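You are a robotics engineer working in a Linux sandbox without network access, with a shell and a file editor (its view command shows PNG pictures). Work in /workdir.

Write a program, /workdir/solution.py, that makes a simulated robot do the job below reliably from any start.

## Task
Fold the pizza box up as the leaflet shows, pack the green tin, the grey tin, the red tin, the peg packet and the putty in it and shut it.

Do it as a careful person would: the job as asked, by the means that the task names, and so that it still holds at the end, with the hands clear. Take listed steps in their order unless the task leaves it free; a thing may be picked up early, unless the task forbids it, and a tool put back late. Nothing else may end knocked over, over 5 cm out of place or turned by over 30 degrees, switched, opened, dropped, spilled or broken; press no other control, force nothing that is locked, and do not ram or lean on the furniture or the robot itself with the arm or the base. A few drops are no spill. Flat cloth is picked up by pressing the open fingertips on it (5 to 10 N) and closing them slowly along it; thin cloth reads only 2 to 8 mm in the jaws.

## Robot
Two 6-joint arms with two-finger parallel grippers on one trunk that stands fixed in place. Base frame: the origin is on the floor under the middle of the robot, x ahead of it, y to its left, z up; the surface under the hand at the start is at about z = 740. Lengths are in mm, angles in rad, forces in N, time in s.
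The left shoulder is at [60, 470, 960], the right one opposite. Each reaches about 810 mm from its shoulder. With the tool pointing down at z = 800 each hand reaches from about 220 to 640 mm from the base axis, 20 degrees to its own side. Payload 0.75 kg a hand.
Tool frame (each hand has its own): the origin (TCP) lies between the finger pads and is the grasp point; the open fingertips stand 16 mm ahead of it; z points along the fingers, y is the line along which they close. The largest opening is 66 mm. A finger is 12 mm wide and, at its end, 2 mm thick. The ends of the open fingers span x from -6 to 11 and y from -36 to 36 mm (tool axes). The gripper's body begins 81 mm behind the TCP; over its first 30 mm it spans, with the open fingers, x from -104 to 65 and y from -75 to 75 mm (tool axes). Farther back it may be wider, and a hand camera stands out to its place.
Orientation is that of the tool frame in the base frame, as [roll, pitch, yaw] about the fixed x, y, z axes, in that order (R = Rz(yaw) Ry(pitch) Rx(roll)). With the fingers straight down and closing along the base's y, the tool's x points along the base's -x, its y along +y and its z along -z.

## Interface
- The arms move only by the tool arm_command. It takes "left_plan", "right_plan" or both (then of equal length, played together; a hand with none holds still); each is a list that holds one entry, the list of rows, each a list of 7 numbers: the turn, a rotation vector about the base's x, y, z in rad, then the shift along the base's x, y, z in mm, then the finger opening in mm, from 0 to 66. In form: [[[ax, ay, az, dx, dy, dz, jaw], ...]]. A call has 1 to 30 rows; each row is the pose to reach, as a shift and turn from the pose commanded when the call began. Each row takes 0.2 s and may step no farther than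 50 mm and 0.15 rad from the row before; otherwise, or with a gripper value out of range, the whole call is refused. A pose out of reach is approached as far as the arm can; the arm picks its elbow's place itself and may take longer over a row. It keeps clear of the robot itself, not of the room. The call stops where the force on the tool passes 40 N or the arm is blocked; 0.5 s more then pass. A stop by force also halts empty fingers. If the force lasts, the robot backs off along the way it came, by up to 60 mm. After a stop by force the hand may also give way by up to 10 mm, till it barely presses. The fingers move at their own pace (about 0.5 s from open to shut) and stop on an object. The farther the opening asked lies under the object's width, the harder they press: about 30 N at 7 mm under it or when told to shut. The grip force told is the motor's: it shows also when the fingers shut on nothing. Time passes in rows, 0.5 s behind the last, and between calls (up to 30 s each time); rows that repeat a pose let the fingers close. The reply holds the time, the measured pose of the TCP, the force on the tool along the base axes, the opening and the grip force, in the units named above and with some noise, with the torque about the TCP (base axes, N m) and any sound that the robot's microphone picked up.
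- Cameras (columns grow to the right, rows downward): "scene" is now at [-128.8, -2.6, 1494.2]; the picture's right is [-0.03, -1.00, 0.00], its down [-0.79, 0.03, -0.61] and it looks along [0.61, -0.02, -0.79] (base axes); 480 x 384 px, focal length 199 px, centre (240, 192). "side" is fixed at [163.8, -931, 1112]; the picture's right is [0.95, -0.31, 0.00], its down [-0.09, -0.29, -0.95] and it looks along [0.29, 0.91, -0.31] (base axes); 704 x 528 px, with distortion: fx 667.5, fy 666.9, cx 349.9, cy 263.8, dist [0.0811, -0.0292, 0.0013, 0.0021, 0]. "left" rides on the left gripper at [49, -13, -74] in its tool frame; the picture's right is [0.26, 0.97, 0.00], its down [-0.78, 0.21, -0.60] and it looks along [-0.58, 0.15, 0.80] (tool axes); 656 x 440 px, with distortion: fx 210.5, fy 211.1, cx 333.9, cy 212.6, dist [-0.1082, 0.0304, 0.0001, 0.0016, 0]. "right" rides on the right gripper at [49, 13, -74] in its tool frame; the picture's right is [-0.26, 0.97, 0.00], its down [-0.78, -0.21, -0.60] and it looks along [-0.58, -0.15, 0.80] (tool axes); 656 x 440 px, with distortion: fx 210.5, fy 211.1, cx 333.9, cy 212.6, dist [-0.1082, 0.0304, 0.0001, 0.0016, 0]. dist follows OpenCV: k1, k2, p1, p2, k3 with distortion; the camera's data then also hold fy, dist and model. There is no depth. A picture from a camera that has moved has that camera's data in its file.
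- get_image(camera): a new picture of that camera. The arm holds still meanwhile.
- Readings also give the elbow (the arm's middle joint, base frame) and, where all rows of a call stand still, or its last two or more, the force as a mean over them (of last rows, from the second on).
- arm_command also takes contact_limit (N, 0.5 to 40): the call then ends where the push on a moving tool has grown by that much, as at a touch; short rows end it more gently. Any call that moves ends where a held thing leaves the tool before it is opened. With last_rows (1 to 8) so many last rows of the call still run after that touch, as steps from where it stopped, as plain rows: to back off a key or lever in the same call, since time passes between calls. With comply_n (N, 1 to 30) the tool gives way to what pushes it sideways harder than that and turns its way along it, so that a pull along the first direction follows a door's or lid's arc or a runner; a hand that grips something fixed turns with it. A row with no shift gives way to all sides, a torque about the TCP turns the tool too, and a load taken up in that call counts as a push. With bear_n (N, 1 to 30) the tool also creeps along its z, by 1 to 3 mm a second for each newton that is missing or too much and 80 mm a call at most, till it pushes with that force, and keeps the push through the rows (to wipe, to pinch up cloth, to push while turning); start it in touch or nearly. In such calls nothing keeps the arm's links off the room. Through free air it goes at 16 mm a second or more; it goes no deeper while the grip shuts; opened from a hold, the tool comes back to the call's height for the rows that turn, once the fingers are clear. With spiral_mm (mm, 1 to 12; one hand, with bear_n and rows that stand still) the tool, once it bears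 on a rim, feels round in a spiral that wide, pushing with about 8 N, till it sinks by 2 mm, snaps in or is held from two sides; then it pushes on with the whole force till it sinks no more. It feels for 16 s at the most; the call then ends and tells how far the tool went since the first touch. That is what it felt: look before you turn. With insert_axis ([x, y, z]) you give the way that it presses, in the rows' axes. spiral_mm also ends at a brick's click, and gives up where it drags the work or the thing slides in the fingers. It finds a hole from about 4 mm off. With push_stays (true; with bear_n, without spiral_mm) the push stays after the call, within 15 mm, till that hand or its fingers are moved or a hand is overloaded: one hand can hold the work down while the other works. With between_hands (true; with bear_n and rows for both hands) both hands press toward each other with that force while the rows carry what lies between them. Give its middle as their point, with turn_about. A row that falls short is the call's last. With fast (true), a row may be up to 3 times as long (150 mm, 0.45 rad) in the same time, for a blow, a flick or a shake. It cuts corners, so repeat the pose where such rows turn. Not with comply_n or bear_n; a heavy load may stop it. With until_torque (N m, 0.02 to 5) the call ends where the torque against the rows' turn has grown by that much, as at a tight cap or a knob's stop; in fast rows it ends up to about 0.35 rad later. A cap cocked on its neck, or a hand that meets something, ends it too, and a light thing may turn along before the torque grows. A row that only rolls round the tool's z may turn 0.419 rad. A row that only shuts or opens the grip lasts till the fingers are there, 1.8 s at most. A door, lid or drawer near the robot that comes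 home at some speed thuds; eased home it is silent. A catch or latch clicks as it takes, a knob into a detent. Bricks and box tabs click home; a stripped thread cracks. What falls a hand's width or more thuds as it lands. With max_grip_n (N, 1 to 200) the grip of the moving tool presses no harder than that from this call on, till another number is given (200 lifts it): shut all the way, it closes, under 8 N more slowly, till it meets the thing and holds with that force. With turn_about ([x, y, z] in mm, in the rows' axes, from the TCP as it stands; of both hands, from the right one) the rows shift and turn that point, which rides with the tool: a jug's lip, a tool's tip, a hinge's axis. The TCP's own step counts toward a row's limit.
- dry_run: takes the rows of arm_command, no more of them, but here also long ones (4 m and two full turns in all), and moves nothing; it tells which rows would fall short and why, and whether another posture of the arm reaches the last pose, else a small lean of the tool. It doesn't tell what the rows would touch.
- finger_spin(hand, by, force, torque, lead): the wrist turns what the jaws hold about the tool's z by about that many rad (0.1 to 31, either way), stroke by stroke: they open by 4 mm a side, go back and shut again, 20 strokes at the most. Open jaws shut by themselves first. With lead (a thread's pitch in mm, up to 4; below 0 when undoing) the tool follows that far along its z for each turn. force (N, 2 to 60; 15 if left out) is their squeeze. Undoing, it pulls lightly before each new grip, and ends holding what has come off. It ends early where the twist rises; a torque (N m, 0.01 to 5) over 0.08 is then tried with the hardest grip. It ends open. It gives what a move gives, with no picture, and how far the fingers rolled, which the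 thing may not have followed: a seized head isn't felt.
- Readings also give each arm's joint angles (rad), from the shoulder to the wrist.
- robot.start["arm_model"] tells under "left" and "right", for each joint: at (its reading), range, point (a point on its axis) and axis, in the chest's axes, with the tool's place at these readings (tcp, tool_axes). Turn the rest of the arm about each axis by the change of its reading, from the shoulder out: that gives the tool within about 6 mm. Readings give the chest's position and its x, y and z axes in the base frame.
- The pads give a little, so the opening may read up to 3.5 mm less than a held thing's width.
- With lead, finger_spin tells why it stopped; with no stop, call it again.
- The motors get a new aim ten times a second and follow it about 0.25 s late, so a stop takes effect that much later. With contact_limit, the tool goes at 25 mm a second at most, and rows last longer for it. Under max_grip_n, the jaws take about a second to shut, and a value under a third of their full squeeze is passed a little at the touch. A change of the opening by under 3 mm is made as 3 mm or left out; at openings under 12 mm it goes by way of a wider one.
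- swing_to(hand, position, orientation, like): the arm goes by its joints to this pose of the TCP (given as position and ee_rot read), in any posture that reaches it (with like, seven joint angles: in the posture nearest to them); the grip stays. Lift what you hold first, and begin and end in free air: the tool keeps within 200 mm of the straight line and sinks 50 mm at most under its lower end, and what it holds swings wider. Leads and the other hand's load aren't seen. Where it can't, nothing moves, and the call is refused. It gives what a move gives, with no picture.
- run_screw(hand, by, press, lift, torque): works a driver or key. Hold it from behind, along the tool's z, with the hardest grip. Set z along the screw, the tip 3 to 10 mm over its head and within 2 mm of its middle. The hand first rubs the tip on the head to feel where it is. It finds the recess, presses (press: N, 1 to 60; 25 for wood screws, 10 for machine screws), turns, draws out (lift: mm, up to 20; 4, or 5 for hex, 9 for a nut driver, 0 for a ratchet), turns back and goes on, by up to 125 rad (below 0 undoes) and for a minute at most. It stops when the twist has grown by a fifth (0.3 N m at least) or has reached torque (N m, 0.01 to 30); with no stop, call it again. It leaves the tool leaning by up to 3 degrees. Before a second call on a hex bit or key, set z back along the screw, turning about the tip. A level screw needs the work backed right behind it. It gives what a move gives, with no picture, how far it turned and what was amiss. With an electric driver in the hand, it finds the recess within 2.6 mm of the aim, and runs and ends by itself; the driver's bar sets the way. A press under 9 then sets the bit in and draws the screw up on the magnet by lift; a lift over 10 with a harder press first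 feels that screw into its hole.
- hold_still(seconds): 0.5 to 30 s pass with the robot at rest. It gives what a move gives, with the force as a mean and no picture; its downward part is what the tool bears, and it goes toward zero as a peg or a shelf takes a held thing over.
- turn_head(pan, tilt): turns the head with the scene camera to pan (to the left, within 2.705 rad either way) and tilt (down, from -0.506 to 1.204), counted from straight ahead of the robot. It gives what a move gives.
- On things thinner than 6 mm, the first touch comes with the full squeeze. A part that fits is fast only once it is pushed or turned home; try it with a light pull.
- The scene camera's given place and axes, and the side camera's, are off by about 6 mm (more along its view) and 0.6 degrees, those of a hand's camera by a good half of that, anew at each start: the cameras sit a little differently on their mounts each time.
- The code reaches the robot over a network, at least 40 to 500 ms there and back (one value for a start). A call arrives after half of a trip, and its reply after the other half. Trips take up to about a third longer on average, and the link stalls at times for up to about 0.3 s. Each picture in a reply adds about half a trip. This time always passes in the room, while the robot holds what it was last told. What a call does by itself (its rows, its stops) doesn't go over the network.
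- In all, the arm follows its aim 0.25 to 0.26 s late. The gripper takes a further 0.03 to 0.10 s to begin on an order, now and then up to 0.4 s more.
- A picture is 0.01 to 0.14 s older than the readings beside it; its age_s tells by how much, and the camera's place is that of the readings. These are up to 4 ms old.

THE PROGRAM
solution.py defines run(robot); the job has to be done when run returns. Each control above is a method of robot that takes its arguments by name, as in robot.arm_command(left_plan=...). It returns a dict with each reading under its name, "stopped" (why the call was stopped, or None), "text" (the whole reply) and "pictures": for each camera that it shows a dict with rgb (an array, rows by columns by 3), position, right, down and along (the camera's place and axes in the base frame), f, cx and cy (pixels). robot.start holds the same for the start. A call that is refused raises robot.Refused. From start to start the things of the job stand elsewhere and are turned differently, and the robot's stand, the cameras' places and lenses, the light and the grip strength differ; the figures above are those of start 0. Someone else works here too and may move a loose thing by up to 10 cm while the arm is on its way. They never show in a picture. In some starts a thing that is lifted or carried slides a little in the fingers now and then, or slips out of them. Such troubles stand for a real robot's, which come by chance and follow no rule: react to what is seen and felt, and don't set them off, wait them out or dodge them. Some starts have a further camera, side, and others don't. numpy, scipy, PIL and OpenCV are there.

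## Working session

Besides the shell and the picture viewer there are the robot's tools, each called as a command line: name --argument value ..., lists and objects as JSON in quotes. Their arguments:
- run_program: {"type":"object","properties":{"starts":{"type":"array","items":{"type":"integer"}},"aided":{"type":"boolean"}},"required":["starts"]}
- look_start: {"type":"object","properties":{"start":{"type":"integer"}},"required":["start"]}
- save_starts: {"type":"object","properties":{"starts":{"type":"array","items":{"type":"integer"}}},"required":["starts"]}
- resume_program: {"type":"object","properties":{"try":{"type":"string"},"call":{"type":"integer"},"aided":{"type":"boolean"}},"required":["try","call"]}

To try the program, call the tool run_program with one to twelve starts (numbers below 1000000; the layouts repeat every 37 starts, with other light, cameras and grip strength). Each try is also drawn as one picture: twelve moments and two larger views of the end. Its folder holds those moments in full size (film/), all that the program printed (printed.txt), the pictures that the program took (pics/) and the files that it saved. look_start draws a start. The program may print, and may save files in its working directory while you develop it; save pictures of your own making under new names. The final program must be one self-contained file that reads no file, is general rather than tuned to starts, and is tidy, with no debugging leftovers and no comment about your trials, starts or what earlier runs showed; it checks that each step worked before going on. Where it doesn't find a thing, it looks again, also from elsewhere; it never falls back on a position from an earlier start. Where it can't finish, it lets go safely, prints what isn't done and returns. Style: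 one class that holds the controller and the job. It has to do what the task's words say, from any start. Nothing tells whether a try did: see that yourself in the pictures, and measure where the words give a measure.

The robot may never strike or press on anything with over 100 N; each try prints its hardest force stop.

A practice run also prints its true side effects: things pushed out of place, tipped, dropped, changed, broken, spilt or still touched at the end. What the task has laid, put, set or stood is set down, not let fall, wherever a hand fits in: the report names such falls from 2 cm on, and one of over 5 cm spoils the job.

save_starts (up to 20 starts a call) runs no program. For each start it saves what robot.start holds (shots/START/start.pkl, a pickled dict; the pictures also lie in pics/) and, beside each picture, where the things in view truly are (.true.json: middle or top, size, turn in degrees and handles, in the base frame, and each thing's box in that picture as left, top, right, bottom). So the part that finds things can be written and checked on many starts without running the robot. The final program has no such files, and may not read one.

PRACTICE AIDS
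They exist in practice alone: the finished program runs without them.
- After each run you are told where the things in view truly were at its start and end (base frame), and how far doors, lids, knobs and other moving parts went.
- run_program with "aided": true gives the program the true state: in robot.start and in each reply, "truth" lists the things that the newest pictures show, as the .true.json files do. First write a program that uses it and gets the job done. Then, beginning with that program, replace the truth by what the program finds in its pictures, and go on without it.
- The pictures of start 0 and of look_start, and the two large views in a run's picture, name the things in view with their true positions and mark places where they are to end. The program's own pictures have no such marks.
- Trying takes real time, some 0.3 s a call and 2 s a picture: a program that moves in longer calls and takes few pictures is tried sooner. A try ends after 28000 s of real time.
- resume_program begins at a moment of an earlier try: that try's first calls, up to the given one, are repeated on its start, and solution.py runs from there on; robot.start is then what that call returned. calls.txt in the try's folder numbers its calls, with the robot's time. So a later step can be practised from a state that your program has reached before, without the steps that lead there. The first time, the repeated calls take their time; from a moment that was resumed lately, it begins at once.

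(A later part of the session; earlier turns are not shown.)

```bash
cd /workdir; ls; ls src dev; wc -l src/* dev/*.py; cat src/10_head.py
```

```text
dev
geo.py
lay.py
o
pics
runs
shots
show.py
solution.py
src
start0
tmp
dev:
__pycache__
at.py
devkit.py
dry.py
flat.py
lib0.py
resume.txt
sheet.py
stub.py

src:
10_head.py
20_ctrl.py
30_vision.py
40_job.py
90_main.py
  252 src/10_head.py
  234 src/20_ctrl.py
  164 src/30_vision.py
  148 src/40_job.py
    3 src/90_main.py
    5 dev/at.py
   64 dev/devkit.py
   65 dev/dry.py
   53 dev/flat.py
   75 dev/lib0.py
   24 dev/sheet.py
    2 dev/stub.py
 1089 total
"""Fold a pizza box from its flat blank, pack five things into it and shut it."""

from types import SimpleNamespace

import cv2
import numpy as np
from scipy.ndimage import map_coordinates
from scipy.spatial.transform import Rotation

# ---------------------------------------------------------------- the robot
HANDS = {"left": 1, "right": -1}
JOINTS = [0, 1, 3, 4, 5, 6]
TABLE_Z = 740.0
STAND_X, STAND_Z = 179.0, 833.0
TIP = np.array([3.0, 0.0, 16.0])
TIP_CORNERS = np.array([[5.3, -33.3, -0.3], [5.3, 33.3, -0.3]])
TIP_HALF = 5.3
OPEN = 66.0
UP = np.array([0.0, 0.0, 1.0])
DOWN = np.diag([-1.0, 1.0, -1.0])
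ROW_TIME = 0.2

# Joint lag in rad: sag per unit of gravity load, and friction without and with that load.
LINK_WEIGHTS = np.array([0.8, 0.35, 1.0])
SAG = np.array([0.0, 24.8, 26.3, 74.0, 49.0, 0.0]) / 1000
FRICTION = np.array([4.9, 1.2, 6.0, 2.2, 2.0, 5.0]) / 1000
LOAD_FRICTION = np.array([0.0, 14.5, 3.7, 9.0, 9.0, 0.0]) / 1000
STIFFNESS = np.array([90, 265, 227, 78, 80, 20]) * 1000.0  # N mm per rad

# Spread of what is calibrated: joint zeros, shift and tilt of an arm's foot, camera mount.
ARM_SPREAD = np.array([.015, .012, .012, .045, .045, .045, 8, 8, 5, .003, .003,
                       2.5, 2.5, 3, .004, .004, .004])
CAMERA_SPREAD = np.array([5, 5, 8, .008, .008, .008])

# ---------------------------------------------------------------- the box
# Box frame: origin on the table under the middle of the floor, u across the blank away from
# the robot, v toward the front wall, w up.
CARD = 2.8
SIDE_U, WALL_V, EAR_V, WALL_H = 91.5, 96.6, 93.2, 53.0
TOP_V, INNER_V, INNER_END_V = 149.6, 156.3, 206.3
WING_U, WING_END_U, FLAP_V, FLAP_END_V = 86.9, 131.5, 332.6, 378.0


def mirrored(half):
    return half + [(-u, v) for u, v in reversed(half)]


def make_panels():
    """Each panel's parent, a point and the direction of its crease, and its flat outline."""
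    table = {
        "floor": (None, (0, 0), (1, 0), mirrored([(SIDE_U, WALL_V), (SIDE_U, -WALL_V)])),
        "front": ("floor", (0, WALL_V), (1, 0), mirrored([(92.5, TOP_V), (92.5, WALL_V)])),
        "top": ("front", (0, TOP_V), (1, 0), mirrored([(88.7, INNER_V), (88.7, TOP_V)])),
        "inner": ("top", (0, INNER_V), (1, 0), mirrored(
            [(33, INNER_END_V), (34, 209.2), (67, 209.2), (68, INNER_END_V), (86, INNER_END_V),
             (88.5, INNER_V)])),
        "back": ("floor", (0, -WALL_V), (-1, 0), mirrored([(90, -WALL_V), (90, -TOP_V)])),
        "lid": ("back", (0, -TOP_V), (-1, 0), mirrored([(WING_U, -TOP_V), (WING_U, -FLAP_V)])),
        "flap": ("lid", (0, -FLAP_V), (-1, 0), mirrored([(82.3, -FLAP_V), (70.2, -FLAP_END_V)])),
    }
    for name, s in (("far", 1), ("near", -1)):
        side = [(SIDE_U, EAR_V), (144.4, EAR_V), (144.4, -EAR_V), (SIDE_U, -EAR_V)]
        front_ear = [(94, EAR_V), (94, 152), (132.4, 152), (142.3, 133.5), (142.3, EAR_V)]
        back_ear = [(142.3, -EAR_V), (142.3, -134), (132.6, -153.4), (94, -153.4), (94, -EAR_V)]
        wing = [(WING_U, -157.7), (98.4, -160.9), (107.7, -168.2), (116.8, -179.5),
                (124.1, -191.5), (WING_END_U, -207.7), (WING_END_U, -309.8), (WING_U, -327.6)]
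        for part, parent, point, axis, outline in (
                ("side", "floor", (SIDE_U, 0), (0, -s), side),
                ("front ear", name + " side", (118, EAR_V), (1, 0), front_ear),
                ("back ear", name + " side", (118, -EAR_V), (-1, 0), back_ear),
                ("wing", "lid", (WING_U, -241), (0, -s), wing)):
            table[f"{name} {part}"] = (parent, (s * point[0], point[1]), axis,
                                       [(s * u, v) for u, v in outline[::s]])
    return {name: SimpleNamespace(parent=parent, point=np.array([*point, CARD / 2]),
                                  axis=np.array([*axis, 0.0]), outline=np.array(outline, float))
            for name, (parent, point, axis, outline) in table.items()}


PANELS = make_panels()


# ---------------------------------------------------------------- geometry
def unit(vector):
    vector = np.asarray(vector, float)
    return vector / (np.linalg.norm(vector, axis=-1, keepdims=True) + 1e-12)


def turn(vector):
    return cv2.Rodrigues(np.asarray(vector, float))[0]


def turn_vector(rotation):
    return Rotation.from_matrix(rotation).as_rotvec()


def turn_deg(axis, degrees):
    return turn(unit(axis) * np.radians(degrees))


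def pose(rotation=None, position=(0, 0, 0)):
    result = np.eye(4)
    if rotation is not None:
        result[:3, :3] = rotation
    result[:3, 3] = position
    return result


def inverse(frame):
    return pose(frame[:3, :3].T, -frame[:3, :3].T @ frame[:3, 3])


def apply(frame, points):
    return np.asarray(points, float) @ frame[:3, :3].T + frame[:3, 3]


def about(rotation, point):
    return pose(rotation, point - rotation @ point)


def shifted(frame, shift):
    return pose(frame[:3, :3], frame[:3, 3] + shift)


def cos(degrees):
    return np.cos(np.radians(degrees))


def sin(degrees):
    return np.sin(np.radians(degrees))


def tool(yaw=0.0, lean_u=0.0, lean_v=0.0):
    """A hand's rotation: rolled by yaw, the wrist leaning toward +v, then toward +u (degrees)."""
    lean = turn_deg((0, 1, 0), lean_u) @ turn_deg((-1, 0, 0), lean_v)
    return lean @ turn_deg(UP, yaw) @ DOWN


def stop(position, rotation, jaw=0.0, push=(0, 0, 0), finger=(0, 0, 0)):
    """A waypoint. The position is that of the middle between the fingertips, or else that of
    the lowest inner corner of the fingertip which lies in the direction `finger`."""
    side = np.sign(np.round(rotation[:, 1] @ finger, 3))
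    corner = (np.clip(-60 * rotation[2, 0], -TIP_HALF, TIP_HALF) * np.any(finger), side * jaw / 2, 0)
    return SimpleNamespace(pose=pose(rotation, position - rotation @ corner), jaw=float(jaw),
                           push=np.array(push, float))


def carried(frame, waypoint):
    return SimpleNamespace(pose=frame @ waypoint.pose, jaw=waypoint.jaw,
                           push=frame[:3, :3] @ waypoint.push)


def on_table(place):
    return pose(turn((0, 0, place[2])), (place[0], place[1], TABLE_Z))


def panel_frames(angles):
    """For each panel the map from flat-blank coordinates to the box frame."""
    frames = {None: np.eye(4)}
    for name, panel in PANELS.items():
        fold = about(turn_deg(panel.axis, angles.get(name, 0.0)), panel.point)
        frames[name] = frames[panel.parent] @ fold
    del frames[None]
    return frames


def within(outline, points):
    """Which of the 2D points lie inside the polygon."""
    x, y = points[..., 0, None], points[..., 1, None]
    a, b = outline, np.roll(outline, -1, axis=0)
    cross = a[:, 0] + (y - a[:, 1]) * (b[:, 0] - a[:, 0]) / (b[:, 1] - a[:, 1] + 1e-9)
    return (((a[:, 1] > y) != (b[:, 1] > y)) & (x < cross)).sum(-1) % 2 == 1


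def on_blank(points):
    return np.any([within(panel.outline, points) for panel in PANELS.values()], axis=0)


def rim(outline, step=3.0):
    """Points along a clockwise outline, with their outward normals."""
    points, normals = [], []
    for a, b in zip(outline, np.roll(outline, -1, axis=0)):
        length, along = np.linalg.norm(b - a), unit(b - a)
        for t in np.linspace(2, length - 2, int(length / step)) if length > 6 else ():
            points.append([*(a + along * t), CARD / 2])
            normals.append([-along[1], along[0], 0])
    return np.array(points), np.array(normals)


def blank_rim():
    parts = [rim(panel.outline) for panel in PANELS.values()]
    points, normals = (np.vstack(part) for part in zip(*parts))
    free = ~on_blank(points + 5 * normals) & ~on_blank(points + normals)
    return points[free], normals[free]


BLANK_RIM = blank_rim()


# ---------------------------------------------------------------- pictures
def camera_mount(hand):
    """The hand camera's nominal pose in the fingertip frame."""
    s = HANDS[hand]
    along = unit([-0.577, 0.1528 * s, 0.802])
    right = unit([0.256 * s, 0.9667, 0.0])
    return pose(np.c_[right, np.cross(along, right), along], [48.7, -12.87 * s, -74.9] - TIP)


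def project(view, camera, points):
    """Pixels of the points, and whether they lie in the picture."""
    local = (points - camera[:3, 3]) @ camera[:3, :3]
    ahead = local[..., 2] > 0.36 * np.linalg.norm(local, axis=-1)
    depth = np.where(ahead, local[..., 2], 1e6)
    x, y = local[..., 0] / depth, local[..., 1] / depth
    k1, k2, p1, p2, k3 = view.dist
    r2 = x * x + y * y
    gain = 1 + r2 * (k1 + r2 * (k2 + r2 * k3))
    column = (x * gain + 2 * p1 * x * y + p2 * (r2 + 2 * x * x)) * view.lens[0, 0] + view.lens[0, 2]
    row = (y * gain + p1 * (r2 + 2 * y * y) + 2 * p2 * x * y) * view.lens[1, 1] + view.lens[1, 2]
    height, width = view.light.shape
    seen = ahead & (column > 3) & (column < width - 4) & (row > 3) & (row < height - 4)
    return np.stack([column, row], axis=-1), seen


def sight_lines(view, camera, pixels):
    pixels = np.asarray(pixels, float).reshape(-1, 1, 2)
    flat = cv2.undistortPointsIter(pixels, view.lens, view.dist, None, None, (3, 40, 1e-5))
    return np.c_[flat.reshape(-1, 2), np.ones(len(flat))] @ camera[:3, :3].T


def sample(image, pixels):
    return map_coordinates(image, [pixels[..., 1], pixels[..., 0]], order=1, mode="nearest")


def image_normals(view, camera, points, normals, tangents):
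    """Pixels of points on an edge, the edge's outward normals there, and which are in view."""
    pixels, seen = project(view, camera, points)
    along = project(view, camera, points + tangents)[0] - pixels
    across = unit(np.stack([along[:, 1], -along[:, 0]], axis=1))
    outward = project(view, camera, points + normals)[0] - pixels
    return pixels, across * np.sign((outward * across).sum(1))[:, None], seen


def strongest_step(strength, offsets, reach):
    """For each row of edge strengths, the sub-pixel offset of its best peak and the peak."""
    rows = np.arange(len(strength))
    best = 3 + np.argmax(strength[:, 3:-3] * np.exp(-0.5 * (offsets[3:-3] / reach) ** 2), axis=1)
    near = best[:, None] + np.arange(-3, 4)
    peak = strength[rows, best]
    weight = np.maximum(strength[rows[:, None], near] - 0.4 * peak[:, None], 0) + 1e-9
    return (weight * offsets[near]).sum(1) / weight.sum(1), peak
```

```bash
cd /workdir; cat src/20_ctrl.py
```

```text
class PizzaBoxJob:
    """The controller of both arms, their perception, and the job itself."""

    def __init__(self, robot):
        self.robot = robot
        self.reply = robot.start
        self.arms = {hand: self.make_arm(hand) for hand in HANDS}
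        self.errors = {name: np.zeros(len(ARM_SPREAD if name in HANDS else CAMERA_SPREAD))
                       for name in robot.start["pictures"]}
        self.place = np.zeros(3)
        self.angles = {name: 0.0 for name in PANELS}
        self.sounds = []
        for hand in HANDS:
            self.resync(hand)

    # ------------------------------------------------------------ kinematics
    def make_arm(self, hand):
        model = self.reply["arm_model"][hand]
        points = np.array(model["point"])[JOINTS] + np.round(self.reply["chest position"])
        upper = points[2] - points[1]
        forward = np.cross(model["axis"][1], (0, 0, 1))
        return SimpleNamespace(
            shoulder=points[1], upper=np.linalg.norm(upper),
            kink=np.arctan2(upper @ forward, upper[2]) - model["at"][1],
            fore=np.linalg.norm(points[4] - points[2]),
            hand=TIP + (0, 0, np.linalg.norm(np.subtract(model["tcp"], model["point"][5]))),
            limits=np.array(model["range"])[JOINTS], sense=-HANDS[hand], jaw=OPEN,
            joints=None, command=None, drift=np.zeros(6), trim=np.zeros(6), push=np.zeros(3))

    def chain(self, hand, joints):
        """Fingertip pose, joint places and joint axes of the nominal arm."""
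        arm, q = self.arms[hand], joints
        waist = turn((0, 0, arm.sense * q[0]))
        fore = waist @ turn((0, q[1] + q[2] - np.pi / 2, 0)) @ turn((arm.sense * q[3], 0, 0))
        end = fore @ turn((0, q[4], 0)) @ turn((arm.sense * q[5], 0, 0)) @ turn((0, np.pi / 2, 0))
        lift = q[1] + arm.kink
        elbow = arm.shoulder + waist @ (np.sin(lift), 0, np.cos(lift)) * arm.upper
        wrist = elbow + fore[:, 0] * arm.fore
        places = np.array([arm.shoulder, arm.shoulder, elbow, wrist, wrist, wrist])
        axes = np.array([arm.sense * waist[:, 2], waist[:, 1], waist[:, 1],
                         arm.sense * fore[:, 0], fore[:, 1], arm.sense * end[:, 2]])
        return pose(end, wrist + end @ arm.hand), places, axes

    def nominal_joints(self, hand, target):
        """Joint angles of the nominal arm for a fingertip pose, elbow up and wrist down."""
        arm = self.arms[hand]
        x, y, z = target[:3, 3] - target[:3, :3] @ arm.hand - arm.shoulder
        span = min(np.linalg.norm([x, y, z]), arm.upper + arm.fore - 0.01)
        a, b = arm.upper, arm.fore
        lift = np.arctan2(np.hypot(x, y), z) - np.arccos((a * a + span ** 2 - b * b) / (2 * a * span))
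        bend = np.pi - np.arccos((a * a + b * b - span ** 2) / (2 * a * b))
        heading = np.arctan2(y, x)
        fore = turn((0, 0, heading)) @ turn((0, lift + bend - np.pi / 2, 0))
        rest = fore.T @ target[:3, :3] @ turn((0, -np.pi / 2, 0))
        return np.array([arm.sense * heading, lift - arm.kink, bend + arm.kink,
                         arm.sense * np.arctan2(rest[1, 0], -rest[2, 0]),
                         np.arccos(np.clip(rest[0, 0], -1, 1)),
                         arm.sense * np.arctan2(rest[0, 1], rest[0, 2])])

    def foot_error(self, hand):
        error = self.errors[hand]
        return shifted(about(turn((*error[9:11], 0)), self.arms[hand].shoulder), error[6:9])

    def tip_at(self, hand, joints):
        """Where the fingertips truly are at these joint readings."""
        return self.foot_error(hand) @ self.chain(hand, joints + self.errors[hand][:6])[0]

    def joints_for(self, hand, target):
        nominal = self.nominal_joints(hand, inverse(self.foot_error(hand)) @ target)
        return nominal - self.errors[hand][:6]

    def slack(self, hand, target):
        """How far (rad) the pose keeps the joints from their limits and singular postures."""
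        joints, limits = self.joints_for(hand, target), self.arms[hand].limits
        return min(*(joints - limits[:, 0] - 0.08), *(limits[:, 1] - 0.08 - joints),
                   joints[2] - 0.62, joints[4] - 0.25)

    def read_joints(self, hand):
        rotation = Rotation.from_euler("xyz", self.reply[hand + "_ee_rot"]).as_matrix()
        return self.nominal_joints(
            hand, pose(rotation, self.reply[hand + "_position"] + rotation @ TIP))

    def tip(self, hand):
        """Where the fingertips have got to."""
        return self.tip_at(hand, self.read_joints(hand))

    def lag(self, hand):
        """How far the fingertips are from where they were sent, in the box's axes."""
        return (self.tip(hand) - self.aim(hand))[:3, 3] @ self.box()[:3, :3]

    def aim(self, hand):
        """Where the fingertips were last sent."""
        return self.tip_at(hand, self.arms[hand].joints)

    def command_for(self, hand, joints, drift):
        """The TCP command that lands the soft arm on these joints when they move as in drift."""
        frame, places, axes = self.chain(hand, joints)
        masses = np.array([places[2], places[4], places[4] + 100 * frame[:3, 2]])
        levers = np.cross(masses[None] - places[:, None], (0, 0, -0.001))
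        moments = np.einsum("jmk,jk->jm", levers, axes)
        moments[3:, 0] = 0
        load = moments @ LINK_WEIGHTS
        sent = joints - SAG * load + drift * (FRICTION + LOAD_FRICTION * np.abs(load))
        sent += self.arms[hand].trim + self.strain(hand, joints)
        return self.chain(hand, sent)[0] @ pose(None, -TIP)

    def strain(self, hand, joints):
        """How far the joints must be overdriven for the fingertips to push as wanted."""
        frame, places, axes = self.chain(hand, joints)
        return np.cross(axes, frame[:3, 3] - places) @ self.arms[hand].push / STIFFNESS

    # ------------------------------------------------------------ motion
    def resync(self, hand):
        """Take the command from the readings, where it isn't known."""
        arm = self.arms[hand]
        arm.joints, arm.drift, arm.trim = self.read_joints(hand), np.zeros(6), np.zeros(6)
        arm.push = np.zeros(3)
        arm.command = self.command_for(hand, arm.joints, arm.drift)

    def swing(self, hand, target):
        """Go to a pose in free air by an absolute command, so that the command is known."""
        arm = self.arms[hand]
        joints = self.joints_for(hand, target)
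        drift = np.clip((joints - arm.joints) / 0.02, -1, 1)
        command = self.command_for(hand, joints, drift)
        self.reply = self.robot.swing_to(
            hand=hand, position=command[:3, 3].tolist(),
            orientation=Rotation.from_matrix(command[:3, :3]).as_euler("xyz").tolist(),
            like=np.insert(joints, 2, 0.0).tolist())
        arm.joints, arm.drift, arm.command = joints, drift, command

    def between(self, hand, start, end):
        """A function for the poses from start to end; the wrist rolls the way that it can."""
        normal = np.cross(start[:3, 2], end[:3, 2])
        lean = unit(normal) * np.arctan2(np.linalg.norm(normal), start[:3, 2] @ end[:3, 2])
        roll = turn_vector((turn(lean) @ start[:3, :3]).T @ end[:3, :3])[2]
        wrist = self.joints_for(hand, end)[5] - self.joints_for(hand, start)[5]
        roll += 2 * np.pi * round((self.arms[hand].sense * wrist - roll) / (2 * np.pi))
        shift = end[:3, 3] - start[:3, 3]

        def at(t):
            return pose(turn(lean * t) @ start[:3, :3] @ turn((0, 0, roll * t)),
                        start[:3, 3] + shift * t)
        return at, np.linalg.norm(shift), np.hypot(np.linalg.norm(lean), roll)

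    def last_stop(self, hand):
        arm = self.arms[hand]
        return SimpleNamespace(pose=self.aim(hand), jaw=arm.jaw, push=arm.push)

    def move(self, paths, speed=150.0, frame=None, **options):
        """Lead the hands through their waypoints, which are given in the box frame unless another
        frame is named. Two hands keep step waypoint by waypoint."""
        frame = self.box() if frame is None else frame
        stops = {hand: [self.last_stop(hand)] + [carried(frame, point) for point in path]
                 for hand, path in paths.items()}
        rows = {hand: [] for hand in paths}
        for k in range(max(map(len, stops.values())) - 1):
            ends = {hand: (path + path[-1:] * (k + 1))[k:k + 2] for hand, path in stops.items()}
            legs, count = {}, 0.01
            for hand, (a, b) in ends.items():
                legs[hand], length, angle = self.between(hand, a.pose, b.pose)
                count = max(count, (length + abs(b.jaw - a.jaw) / 4) / (speed * ROW_TIME),
                            angle / np.clip(speed / 500, 0.04, 0.12),
                            np.linalg.norm(b.push - a.push) / 3)
            for t in np.linspace(0, 1, int(np.ceil(count - 0.001)) + 1)[1:]:
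                for hand, (a, b) in ends.items():
                    rows[hand].append(SimpleNamespace(
                        pose=legs[hand](t), jaw=a.jaw + (b.jaw - a.jaw) * t,
                        push=a.push + (b.push - a.push) * t))
        # The jaws answer about a row sooner than the arm does, so they are told a row later.
        if any(len({point.jaw for point in path}) > 1 for path in stops.values()):
            for hand, points in rows.items():
                jaws = [self.arms[hand].jaw] + [point.jaw for point in points]
                rows[hand] = [SimpleNamespace(pose=point.pose, jaw=jaw, push=point.push)
                              for point, jaw in zip(points + points[-1:], jaws)]
        return self.play(rows, **options)

    def play(self, rows, **options):
        """Send waypoints (base frame) as they are, one a row; tell whether they all ran."""
        total = max(map(len, rows.values()))
        for first in range(0, total, 30):
            plans = {}
            for hand, points in rows.items():
                arm, plan = self.arms[hand], []
                origin = arm.command
                for point in points[first:first + 30]:
                    if self.slack(hand, point.pose) < -0.2:
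                        raise RuntimeError(f"a pose is out of the {hand} arm's reach")
                    before = arm.joints + self.strain(hand, arm.joints)
                    arm.joints = self.joints_for(hand, point.pose)
                    arm.push, arm.jaw = point.push, float(np.clip(point.jaw, 0, OPEN))
                    step = arm.joints + self.strain(hand, arm.joints) - before
                    arm.drift = np.clip(arm.drift + step / 0.0005, -1, 1)
                    arm.trim = arm.trim * np.exp(-np.abs(step).max() / 0.1)
                    arm.command = self.command_for(hand, arm.joints, arm.drift)
                    plan.append([*turn_vector(arm.command[:3, :3] @ origin[:3, :3].T).tolist(),
                                 *(arm.command[:3, 3] - origin[:3, 3]).tolist(), arm.jaw])
                plans[hand + "_plan"] = [plan]
            self.reply = self.robot.arm_command(**plans, **options)
            if self.reply["stopped"]:
                raise RuntimeError(self.reply["stopped"])

    def rest(self, *hands, rows=1, **options):
        return self.play({hand: [self.last_stop(hand)] * rows for hand in hands}, **options)

    def settle(self, *hands, tolerance=0.8):
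        """In free air, trim the commands until the fingertips are where they were sent."""
        for _ in range(3):
            off = [hand for hand in hands
                   if np.linalg.norm((self.tip(hand) - self.aim(hand))[:3, 3]) > tolerance]
            if not off:
                return
            for hand in off:
                arm = self.arms[hand]
                error = arm.joints - self.read_joints(hand)
                arm.trim = np.clip(arm.trim + 0.8 * error * (error * arm.drift > 0), -0.02, 0.02)
                arm.drift = np.where(np.abs(error) > 0.0007, np.sign(error), arm.drift)
            self.rest(*off)

    def grip(self, hand, jaw, **options):
        """Set the finger opening with the arm at rest; return the opening reached."""
        self.arms[hand].jaw = float(jaw)
        self.rest(hand, rows=2, **options)
        return self.reply[hand + "_finger_gap"]

    def reachable(self, hand, target, margin=0.1):
        """The pose, leant toward the shoulder by as much as the arm needs to reach it."""
        axis = np.cross((0, 0, 1), self.arms[hand].shoulder - target[:3, 3])
        for degrees in range(0, 60, 3):
            leant = pose(turn_deg(axis, degrees) @ target[:3, :3], target[:3, 3])
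            if self.joints_for(hand, leant)[2] > 0.62 + margin:
                break
        return leant
```

```bash
cd /workdir; cat src/30_vision.py; cat src/40_job.py; cat src/90_main.py
```

```text
    # ------------------------------------------------------------ seeing
    def make_view(self, name, picture):
        colour = cv2.GaussianBlur(np.asarray(picture["rgb"], np.float32), (0, 0), 0.7)
        total = colour.sum(2)
        tan = (colour[..., 0] - colour[..., 2]) / (total + 20)
        dark = ((total < 0.5 * np.percentile(total, 90)) & (tan < 0.1)).astype(np.uint8)
        dark = cv2.dilate(cv2.morphologyEx(dark, cv2.MORPH_OPEN, np.ones((7, 7))), np.ones((7, 7)))
        left, _, right = np.linalg.svd(np.c_[picture["right"], picture["down"], picture["along"]])
        told = pose(left @ right, picture["position"])
        joints = None
        if name in HANDS:
            joints = self.nominal_joints(name, told @ inverse(camera_mount(name)))
        return SimpleNamespace(
            name=name, colour=colour, light=total / 3, tan=tan, dark=dark.astype(np.float32),
            told=told, joints=joints, dist=np.array(picture.get("dist", np.zeros(5)), float),
            lens=np.array([[picture["f"], 0, picture["cx"]],
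                           [0, picture.get("fy", picture["f"]), picture["cy"]], [0, 0, 1]], float))

    def look(self, name):
        return self.make_view(name, self.robot.get_image(camera=name)["pictures"][name])

    def camera(self, view):
        """The calibrated pose of the camera when it took this view."""
        error = self.errors[view.name]
        mount = pose(turn(error[-3:]), error[-6:-3])
        if view.name in HANDS:
            return self.tip_at(view.name, view.joints) @ camera_mount(view.name) @ mount
        return view.told @ mount

    def box(self):
        return on_table(self.place)

    def find_blank(self, views):
        """Match the blank's shape against a plan view of card colour; tell how well it fits."""
        cell = 5.0
        x, y = np.meshgrid(np.arange(-150, 900, cell), np.arange(-750, 750, cell), indexing="ij")
        grid = np.stack([x, y, np.full_like(x, TABLE_Z + CARD)], axis=-1)
        votes, weights = np.zeros_like(x), np.zeros_like(x)
        for view in views:
            pixels, seen = project(view, self.camera(view), grid)
            seen &= (sample(view.dark, pixels) < 0.5) & (x > STAND_X - 40)
            tan = sample(view.tan, pixels)
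            table = seen & (x < 620) & (np.abs(y + 100) < 300)
            if table.sum() > 500:
                white, card = np.percentile(tan[table], [15, 85])
                weight = seen * (0.3 if view.name in HANDS else 1.0)
                votes += weight * np.clip((tan - white) / max(card - white, 0.08) * 4 - 2.6, -1, 1)
                weights += weight
        plan = (votes / np.maximum(weights, 0.5)).astype(np.float32)
        span = np.arange(-84, 85) * cell
        local = np.stack(np.meshgrid(span, span, indexing="ij"), axis=-1)
        inside = on_blank(local).astype(np.float32)
        shape = 2.5 * inside - 1.5 * cv2.dilate(inside, np.ones((13, 13)))
        best = -np.inf
        for degrees in range(-60, 61, 2):
            spin = cv2.getRotationMatrix2D((84, 84), degrees, 1)
            score = cv2.matchTemplate(plan, cv2.warpAffine(shape, spin, shape.shape), cv2.TM_CCORR)
            if score.max() > best:
                best = score.max()
                i, j = np.unravel_index(score.argmax(), score.shape)
                self.place = np.array([x[i + 84, 0], y[0, j + 84], np.radians(degrees)])
        return best / inside.sum()

    def blank_edges(self, view, reach):
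        """Points of the flat blank's rim (box frame), where the view shows them, and normals."""
        camera = inverse(self.box()) @ self.camera(view)
        points, normals = BLANK_RIM[0].copy(), BLANK_RIM[1]
        points[:, 2] = np.where(((camera[:3, 3] - points) * normals).sum(1) > 0, 0.0, CARD)
        pixels, across, seen = image_normals(view, camera, points, normals,
                                             np.cross(normals, (0, 0, 1)))
        points, pixels, across = points[seen], pixels[seen], across[seen]
        offsets = np.arange(-reach - 3, reach + 3.01, 0.5)
        line = pixels[:, None] + across[:, None] * offsets[:, None]
        tan = sample(view.tan, line)
        strength = (tan[:, :-4] - tan[:, 4:]) * (sample(view.dark, line)[:, 2:-2] < 0.5)
        offset, peak = strongest_step(strength, offsets[2:-2], reach)
        good = peak > 0.035
        return points[good], (pixels + across * offset[:, None])[good], across[good]

    def fingertip_pixels(self, views):
        """The corners of the two open fingertips, which stay dark in all views of a hand."""
        bright = np.percentile([view.colour.max(2) for view in views], 75, axis=0)
        expected = project(views[0], camera_mount(views[0].name), TIP_CORNERS)[0]
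        corners = []
        for (column, row), side in zip((expected - 25).astype(int), (-1, 1)):
            patch = cv2.resize(bright[row:row + 50, column:column + 50], None, fx=4, fy=4,
                               interpolation=cv2.INTER_CUBIC)
            dark = patch < np.percentile(patch, [3, 70]).mean()
            _, labels, stats, _ = cv2.connectedComponentsWithStats(dark.astype(np.uint8))
            ys, xs = np.nonzero(labels == 1 + stats[1:, cv2.CC_STAT_AREA].argmax())
            k = np.argmin(ys + 0.5 * side * xs)
            corners.append([column + (xs[k] - 1.5) / 4, row + (ys[k] - 2.5) / 4])
        return np.array(corners)

    def calibrate(self, views):
        """Fit the arms' and cameras' errors and the blank's place to the blank's rim in all
        views; return for each camera the number of rim points that fit and their share."""
        names = list(self.errors)
        spread = np.concatenate([ARM_SPREAD if n in HANDS else CAMERA_SPREAD for n in names]
                                + [[200, 200, 1]])
        values = np.concatenate([self.errors[n] for n in names] + [self.place])
        ends = np.cumsum([len(self.errors[n]) for n in names])
        *parts, self.place = np.split(values, ends)
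        self.errors = dict(zip(names, parts))
        *slots, place_slots = np.split(np.arange(len(values)), ends)
        slots = dict(zip(names, slots))
        prior = np.r_[np.zeros(ends[-1]), self.place]
        own = {hand: [view for view in views if view.name == hand] for hand in HANDS}
        corners = {hand: self.fingertip_pixels(own[hand]) for hand in HANDS}

        def rim_misfit(view, points, pixels, across):
            shown = project(view, inverse(self.box()) @ self.camera(view), points)[0]
            return ((shown - pixels) * across).sum(1)

        def tip_misfit(view):
            mount = inverse(self.tip_at(view.name, view.joints)) @ self.camera(view)
            return (project(view, mount, TIP_CORNERS)[0] - corners[view.name]).ravel()

        for reach in (30, 20, 12, 7, 4, 3, 3):
            terms = [(rim_misfit, (view, *self.blank_edges(
                view, max(3, reach / 4) if view.name == "scene" else reach)), 1.0, reach / 4)
                for view in views]
            terms += [(tip_misfit, (own[hand][0],), 10.0, reach) for hand in HANDS]
            for _ in range(3):
                normal = np.diag(reach / 3 / spread ** 2)
                slope = normal @ (values - prior)
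                for misfit, args, weight, scale in terms:
                    free = np.r_[slots[args[0].name], place_slots]
                    residual, columns = misfit(*args), []
                    for k in free:
                        values[k] += spread[k] * 1e-4
                        columns.append((misfit(*args) - residual) / (spread[k] * 1e-4))
                        values[k] -= spread[k] * 1e-4
                    jacobian = np.array(columns)
                    weighted = jacobian * weight / (1 + (residual / scale) ** 2) ** 1.5
                    normal[np.ix_(free, free)] += weighted @ jacobian.T
                    slope[free] += weighted @ residual
                values -= np.linalg.solve(normal, slope)
        fits = {name: np.concatenate([np.abs(misfit(*args)) < 1 for misfit, args, _, _ in terms
                                      if args[0].name == name]) for name in HANDS}
        return {name: (int(fit.sum()), float(fit.mean())) for name, fit in fits.items()}

    def survey(self):
        """Find the blank, look at it from several postures and calibrate both arms on it."""
        views = [self.make_view(*item) for item in self.robot.start["pictures"].items()]
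        self.find_blank(views)
        for hand in HANDS:
            self.swing(hand, shifted(self.tip(hand), (0, 0, -30)))
        stations = (  # v of each hand, then u, height, yaw and leans, mirrored for the right hand
            (110, -230, -10, 190, 0, -12, 10), (190, -120, 40, 130, -80, 0, 25),
            (50, -290, 70, 140, -150, 12, 30), (150, -200, 90, 90, -60, -25, 35),
            (30, -300, 0, 100, 40, -20, 25), (180, -130, -20, 120, -30, 18, 15))
        for v_left, v_right, u, height, yaw, lean_u, lean_v in stations:
            goals = {}
            for (hand, s), v in zip(HANDS.items(), (v_left, v_right)):
                position = apply(self.box(), (u, v, height))
                position[0] = max(position[0], STAND_X + 100)
                goal = self.reachable(hand, pose(tool(s * yaw, lean_u, s * lean_v), position))
                goals[hand] = [stop(position, goal[:3, :3], OPEN)] * 2
            self.move(goals, frame=np.eye(4))
            views += [self.look(hand) for hand in HANDS]
        self.find_blank(views)
        return self.calibrate(views), views

    # ------------------------------------------------------------ folding
    def here(self, hand):
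        """The hand's last waypoint in the box frame."""
        return carried(inverse(self.box()), self.last_stop(hand))

    def raised(self, hand, height):
        """The hand's last waypoint without its push and at least this high."""
        now = self.here(hand)
        return stop([*now.pose[:2, 3], max(height, now.pose[2, 3])], now.pose[:3, :3], now.jaw)

    def travel(self, goals, height=90.0):
        """Go up, across and down to a waypoint for each hand."""
        paths = {}
        for hand, goal in goals.items():
            above = stop([*goal.pose[:2, 3], max(height, goal.pose[2, 3])], goal.pose[:3, :3], goal.jaw)
            paths[hand] = [self.raised(hand, height), above, goal]
        self.move(paths)

    def hold_down(self, hand, spot, rotation, brace=(0, 0), force=27.0):
        """From just above it, press the box on the table with the shut fingers."""
        self.move({hand: [stop([*spot, CARD - 0.8], rotation, finger=UP),
                          stop([*spot, CARD - 0.8], rotation, 0, [*brace, -force], UP)]}, 25)

    def let_up(self, hand):
        now = self.here(hand)
        self.move({hand: [self.raised(hand, 0), self.raised(hand, now.pose[2, 3] + 8)]}, 40)

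    def on_flap(self, crease, out, radius, angle, rotation, jaw=0.0, inward=0.0, onward=0.0, sink=0.0):
        """The outer fingertip on an arc about a crease, pushing toward the crease and along the arc."""
        radial, along = cos(angle) * out + sin(angle) * UP, cos(angle) * UP - sin(angle) * out
        return stop(crease + radius * radial - sink * UP, rotation, jaw,
                    onward * along - inward * radial, out)

    def fold_side(self, s):
        out = np.array([s, 0.0, 0.0])
        crease = np.array([s * SIDE_U, -20.0, 0.0])
        holder, lifter = tool(-90, -10 * s, 28), turn_deg(UP, -8 * s) @ tool(90, 6 * s, -32)
        spot = (-25 * s, 28)

        def arc(radius, angle, inward=0.0, onward=0.0, sink=1.0, jaw=OPEN):
            return self.on_flap(crease, out, radius, angle, lifter, jaw, inward, onward, sink)

        def meet_edge():
            path = [arc(62, 0, 0, -2), arc(53, 0, 3, -2.5), arc(53, 0, 7, -2.5)]
            self.move({"right": path}, 20)
            off = self.lag("right") @ out
            self.dbg("met %.1f" % off, "right")
            return off
        self.locate()
        self.travel({"left": stop([*spot, 10], holder, finger=UP), "right": arc(62, 0, sink=-8)})
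        self.hold_down("left", spot, holder, (4 * s, 0), 28)
        for _ in range(3):
            meet_edge()
            self.move({"right": [arc(52, a, n, f) for a, n, f in (
                (0, 14, -1), (10, 14, 4), (20, 14, 7), (29, 12, 5), (38, 8, 3))]}, 45)
            self.dbg("lifted", "right")
            held = self.lag("right") @ out > -9
            self.move({"right": [arc(56, 36), arc(64, 30), arc(62, 0, sink=-4)]}, 60)
            if held:
                break
        meet_edge()
        self.move({"right": [arc(53, a, n, 3, sink=9) for a, n in ((20, 7), (32, 6), (45, 5), (60, 3), (75, 1))]}, 40)
        self.dbg("75", "right")
        self.move({"right": [arc(43, a, 0, f, jaw=36) for a, f in ((90, 3), (110, 3), (130, 3), (139, 7))]}, 40)
        self.robot.hold_still(seconds=15)
        self.dbg("135", "left", "right")
        self.move({"right": [arc(43, a, jaw=36) for a in (135, 110, 85, 72)] + [arc(85, 80, jaw=36)]}, 50)
        self.angles["far side" if s > 0 else "near side"] = 84
        self.let_up("left")
        self.travel({"left": stop((0, 85, 100), holder), "right": stop((0, -85, 100), lifter, OPEN)})
        self.dbg("done", "right")

    def fold_ears(self, hand):
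        e = HANDS[hand]
        other = "left" if e < 0 else "right"
        holder = tool(0, 0, -20 * e)
        spot = (0, -75 * e)
        self.locate()
        for s in (1, -1):
            def at(angle, jaw, height=36):
                spin = turn_deg(UP, s * e * angle)
                return stop((s * (SIDE_U + 3), e * EAR_V, height) + spin @ (0, e * 36, 0),
                            spin @ tool(-90 * s * e), jaw)
            if s > 0:
                self.travel({hand: at(-15, 50), other: stop([*spot, 10], holder, finger=UP)})
                self.hold_down(other, spot, holder, force=20)
            else:
                self.travel({hand: at(-15, 50)})
            self.grip(hand, 0)
            self.move({hand: [at(angle, 0) for angle in range(0, 151, 15)]}, 80)
            self.robot.hold_still(seconds=8)
            self.move({hand: [at(angle, 0) for angle in (130, 110, 90)] + [at(88, 24), at(88, 24, 80)]}, 80)
            self.dbg("ear free", hand)
            self.angles[f"{'far' if s > 0 else 'near'} {'front' if e > 0 else 'back'} ear"] = 83
        self.let_up(other)

    def fold_front(self):
        out = np.array([0.0, 1.0, 0.0])
        foot, top = np.array([5.0, WALL_V, 0]), np.array([5.0, EAR_V, WALL_H + CARD / 2])
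        holder, spot = tool(0, -5, -38), (-25, -40)

        def arc(radius, angle, inward=0.0, onward=0.0, sink=0.0, lean=35):
            return self.on_flap(foot, out, radius, angle, tool(0, 0, lean), 40, inward, onward, sink)

        def over(angle, lean, jaw, onward, radius=45):
            return self.on_flap(top, out, radius, 90 + angle, tool(0, 0, lean), jaw, 0, onward)
        self.locate()
        self.travel({"right": stop([*spot, 10], holder, finger=UP), "left": arc(120, 0, sink=-9, lean=8)})
        self.hold_down("right", spot, holder, (0, 2), 26)
        meet = [arc(119, 0, 0, -1, 0.5, 8), arc(110, 0, 3, -1.5, 0.5, 8), arc(110, 0, 6, -1.5, 0.5, 8)]
        self.move({"left": meet}, 20)
        self.dbg("met", "left")
        self.move({"left": [arc(109, 7, 8, 1.2, 0, 8), arc(108, 16, 8, 2, 0, 8), arc(116, 15, lean=8), arc(122, 10, lean=8), arc(119, 0, sink=-4, lean=8)]}, 50)
        self.move({"left": meet}, 20)
        self.dbg("under", "left")
        self.move({"left": [arc(109, 3, 5, 0.5, 0, 25), arc(108, 9, 5, 1, 0, 35)] + [arc(r, a, n, f, 1, lean) for r, a, n, f, lean in (
            (107, 20, 5, 2.5, 35), (106, 33, 4, 3.5, 33), (106, 45, 3, 2.5, 30), (106, 60, 2, 2, 28), (104, 75, 1, 2, 26), (103, 88, 0, 2, 26))]}, 50)
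        self.dbg("90", "left")
        self.move({"left": [arc(r, a, lean=35) for r, a in ((107, 70), (110, 50), (112, 32), (125, 28))]}, 70)
        self.dbg("rest", "left")

        def held(wall, inner, jaw=0.0, reach=35):
            along = [cos(angle) * out + sin(angle) * UP for angle in (wall, inner)]
            return stop(foot + CARD / 2 * UP + WALL_H * along[0] + reach * along[1], tool(0, 0, 90 - inner), jaw)
        self.move({"left": [held(35, 44, 50, 72), held(35, 44, 50)]}, 60)
        self.grip("left", 0)
        self.dbg("pinched", "left")
        self.move({"left": [held(45, inner) for inner in (65, 85, 102)]}, 60)
        self.dbg("creased", "left")
        self.move({"left": [held(wall, 102) for wall in (60, 75, 89)]}, 50)
        self.dbg("up", "left")
        for a, f in ((15, 1), (35, 3), (60, 5), (85, 5)):
            self.move({"left": [over(a, a / 5, 30, f, 33)]}, 40)
            self.dbg("over %d" % a, "left")
        self.dbg("", pics=["side"])

        def pliers(v, w, jaw, lean, down):
            return stop((5, v, w), tool(0, 0, lean), jaw, (0, -1.5 * (jaw > 50), -down), -out)
        self.move({"left": [over(85, 17, 0, 5, 33), pliers(58, 57, 0, -7, 5), pliers(58, 57, 64, -7, 5)]}, 30)
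        self.dbg("open", "left")
        for v, w, jaw in ((59, 45, 60), (64, 34, 52), (70, 27, 31), (78, 20, 21), (88, 18, 0)):
            self.move({"left": [pliers(v + 5 * (jaw == 0), w, jaw, -6 * (jaw > 0), 5)]}, 30)
            self.dbg("pliers %d" % jaw, "left")
        print(self.reply["text"])
        self.move({"left": [stop((5, EAR_V, w), tool(), 30) for w in (13, 80)]}, 60)
        self.dbg("free", "left", pics=["side"])
        self.angles.update(front=90, top=90, inner=90)


def run(robot):
    PizzaBoxJob(robot).run()
```

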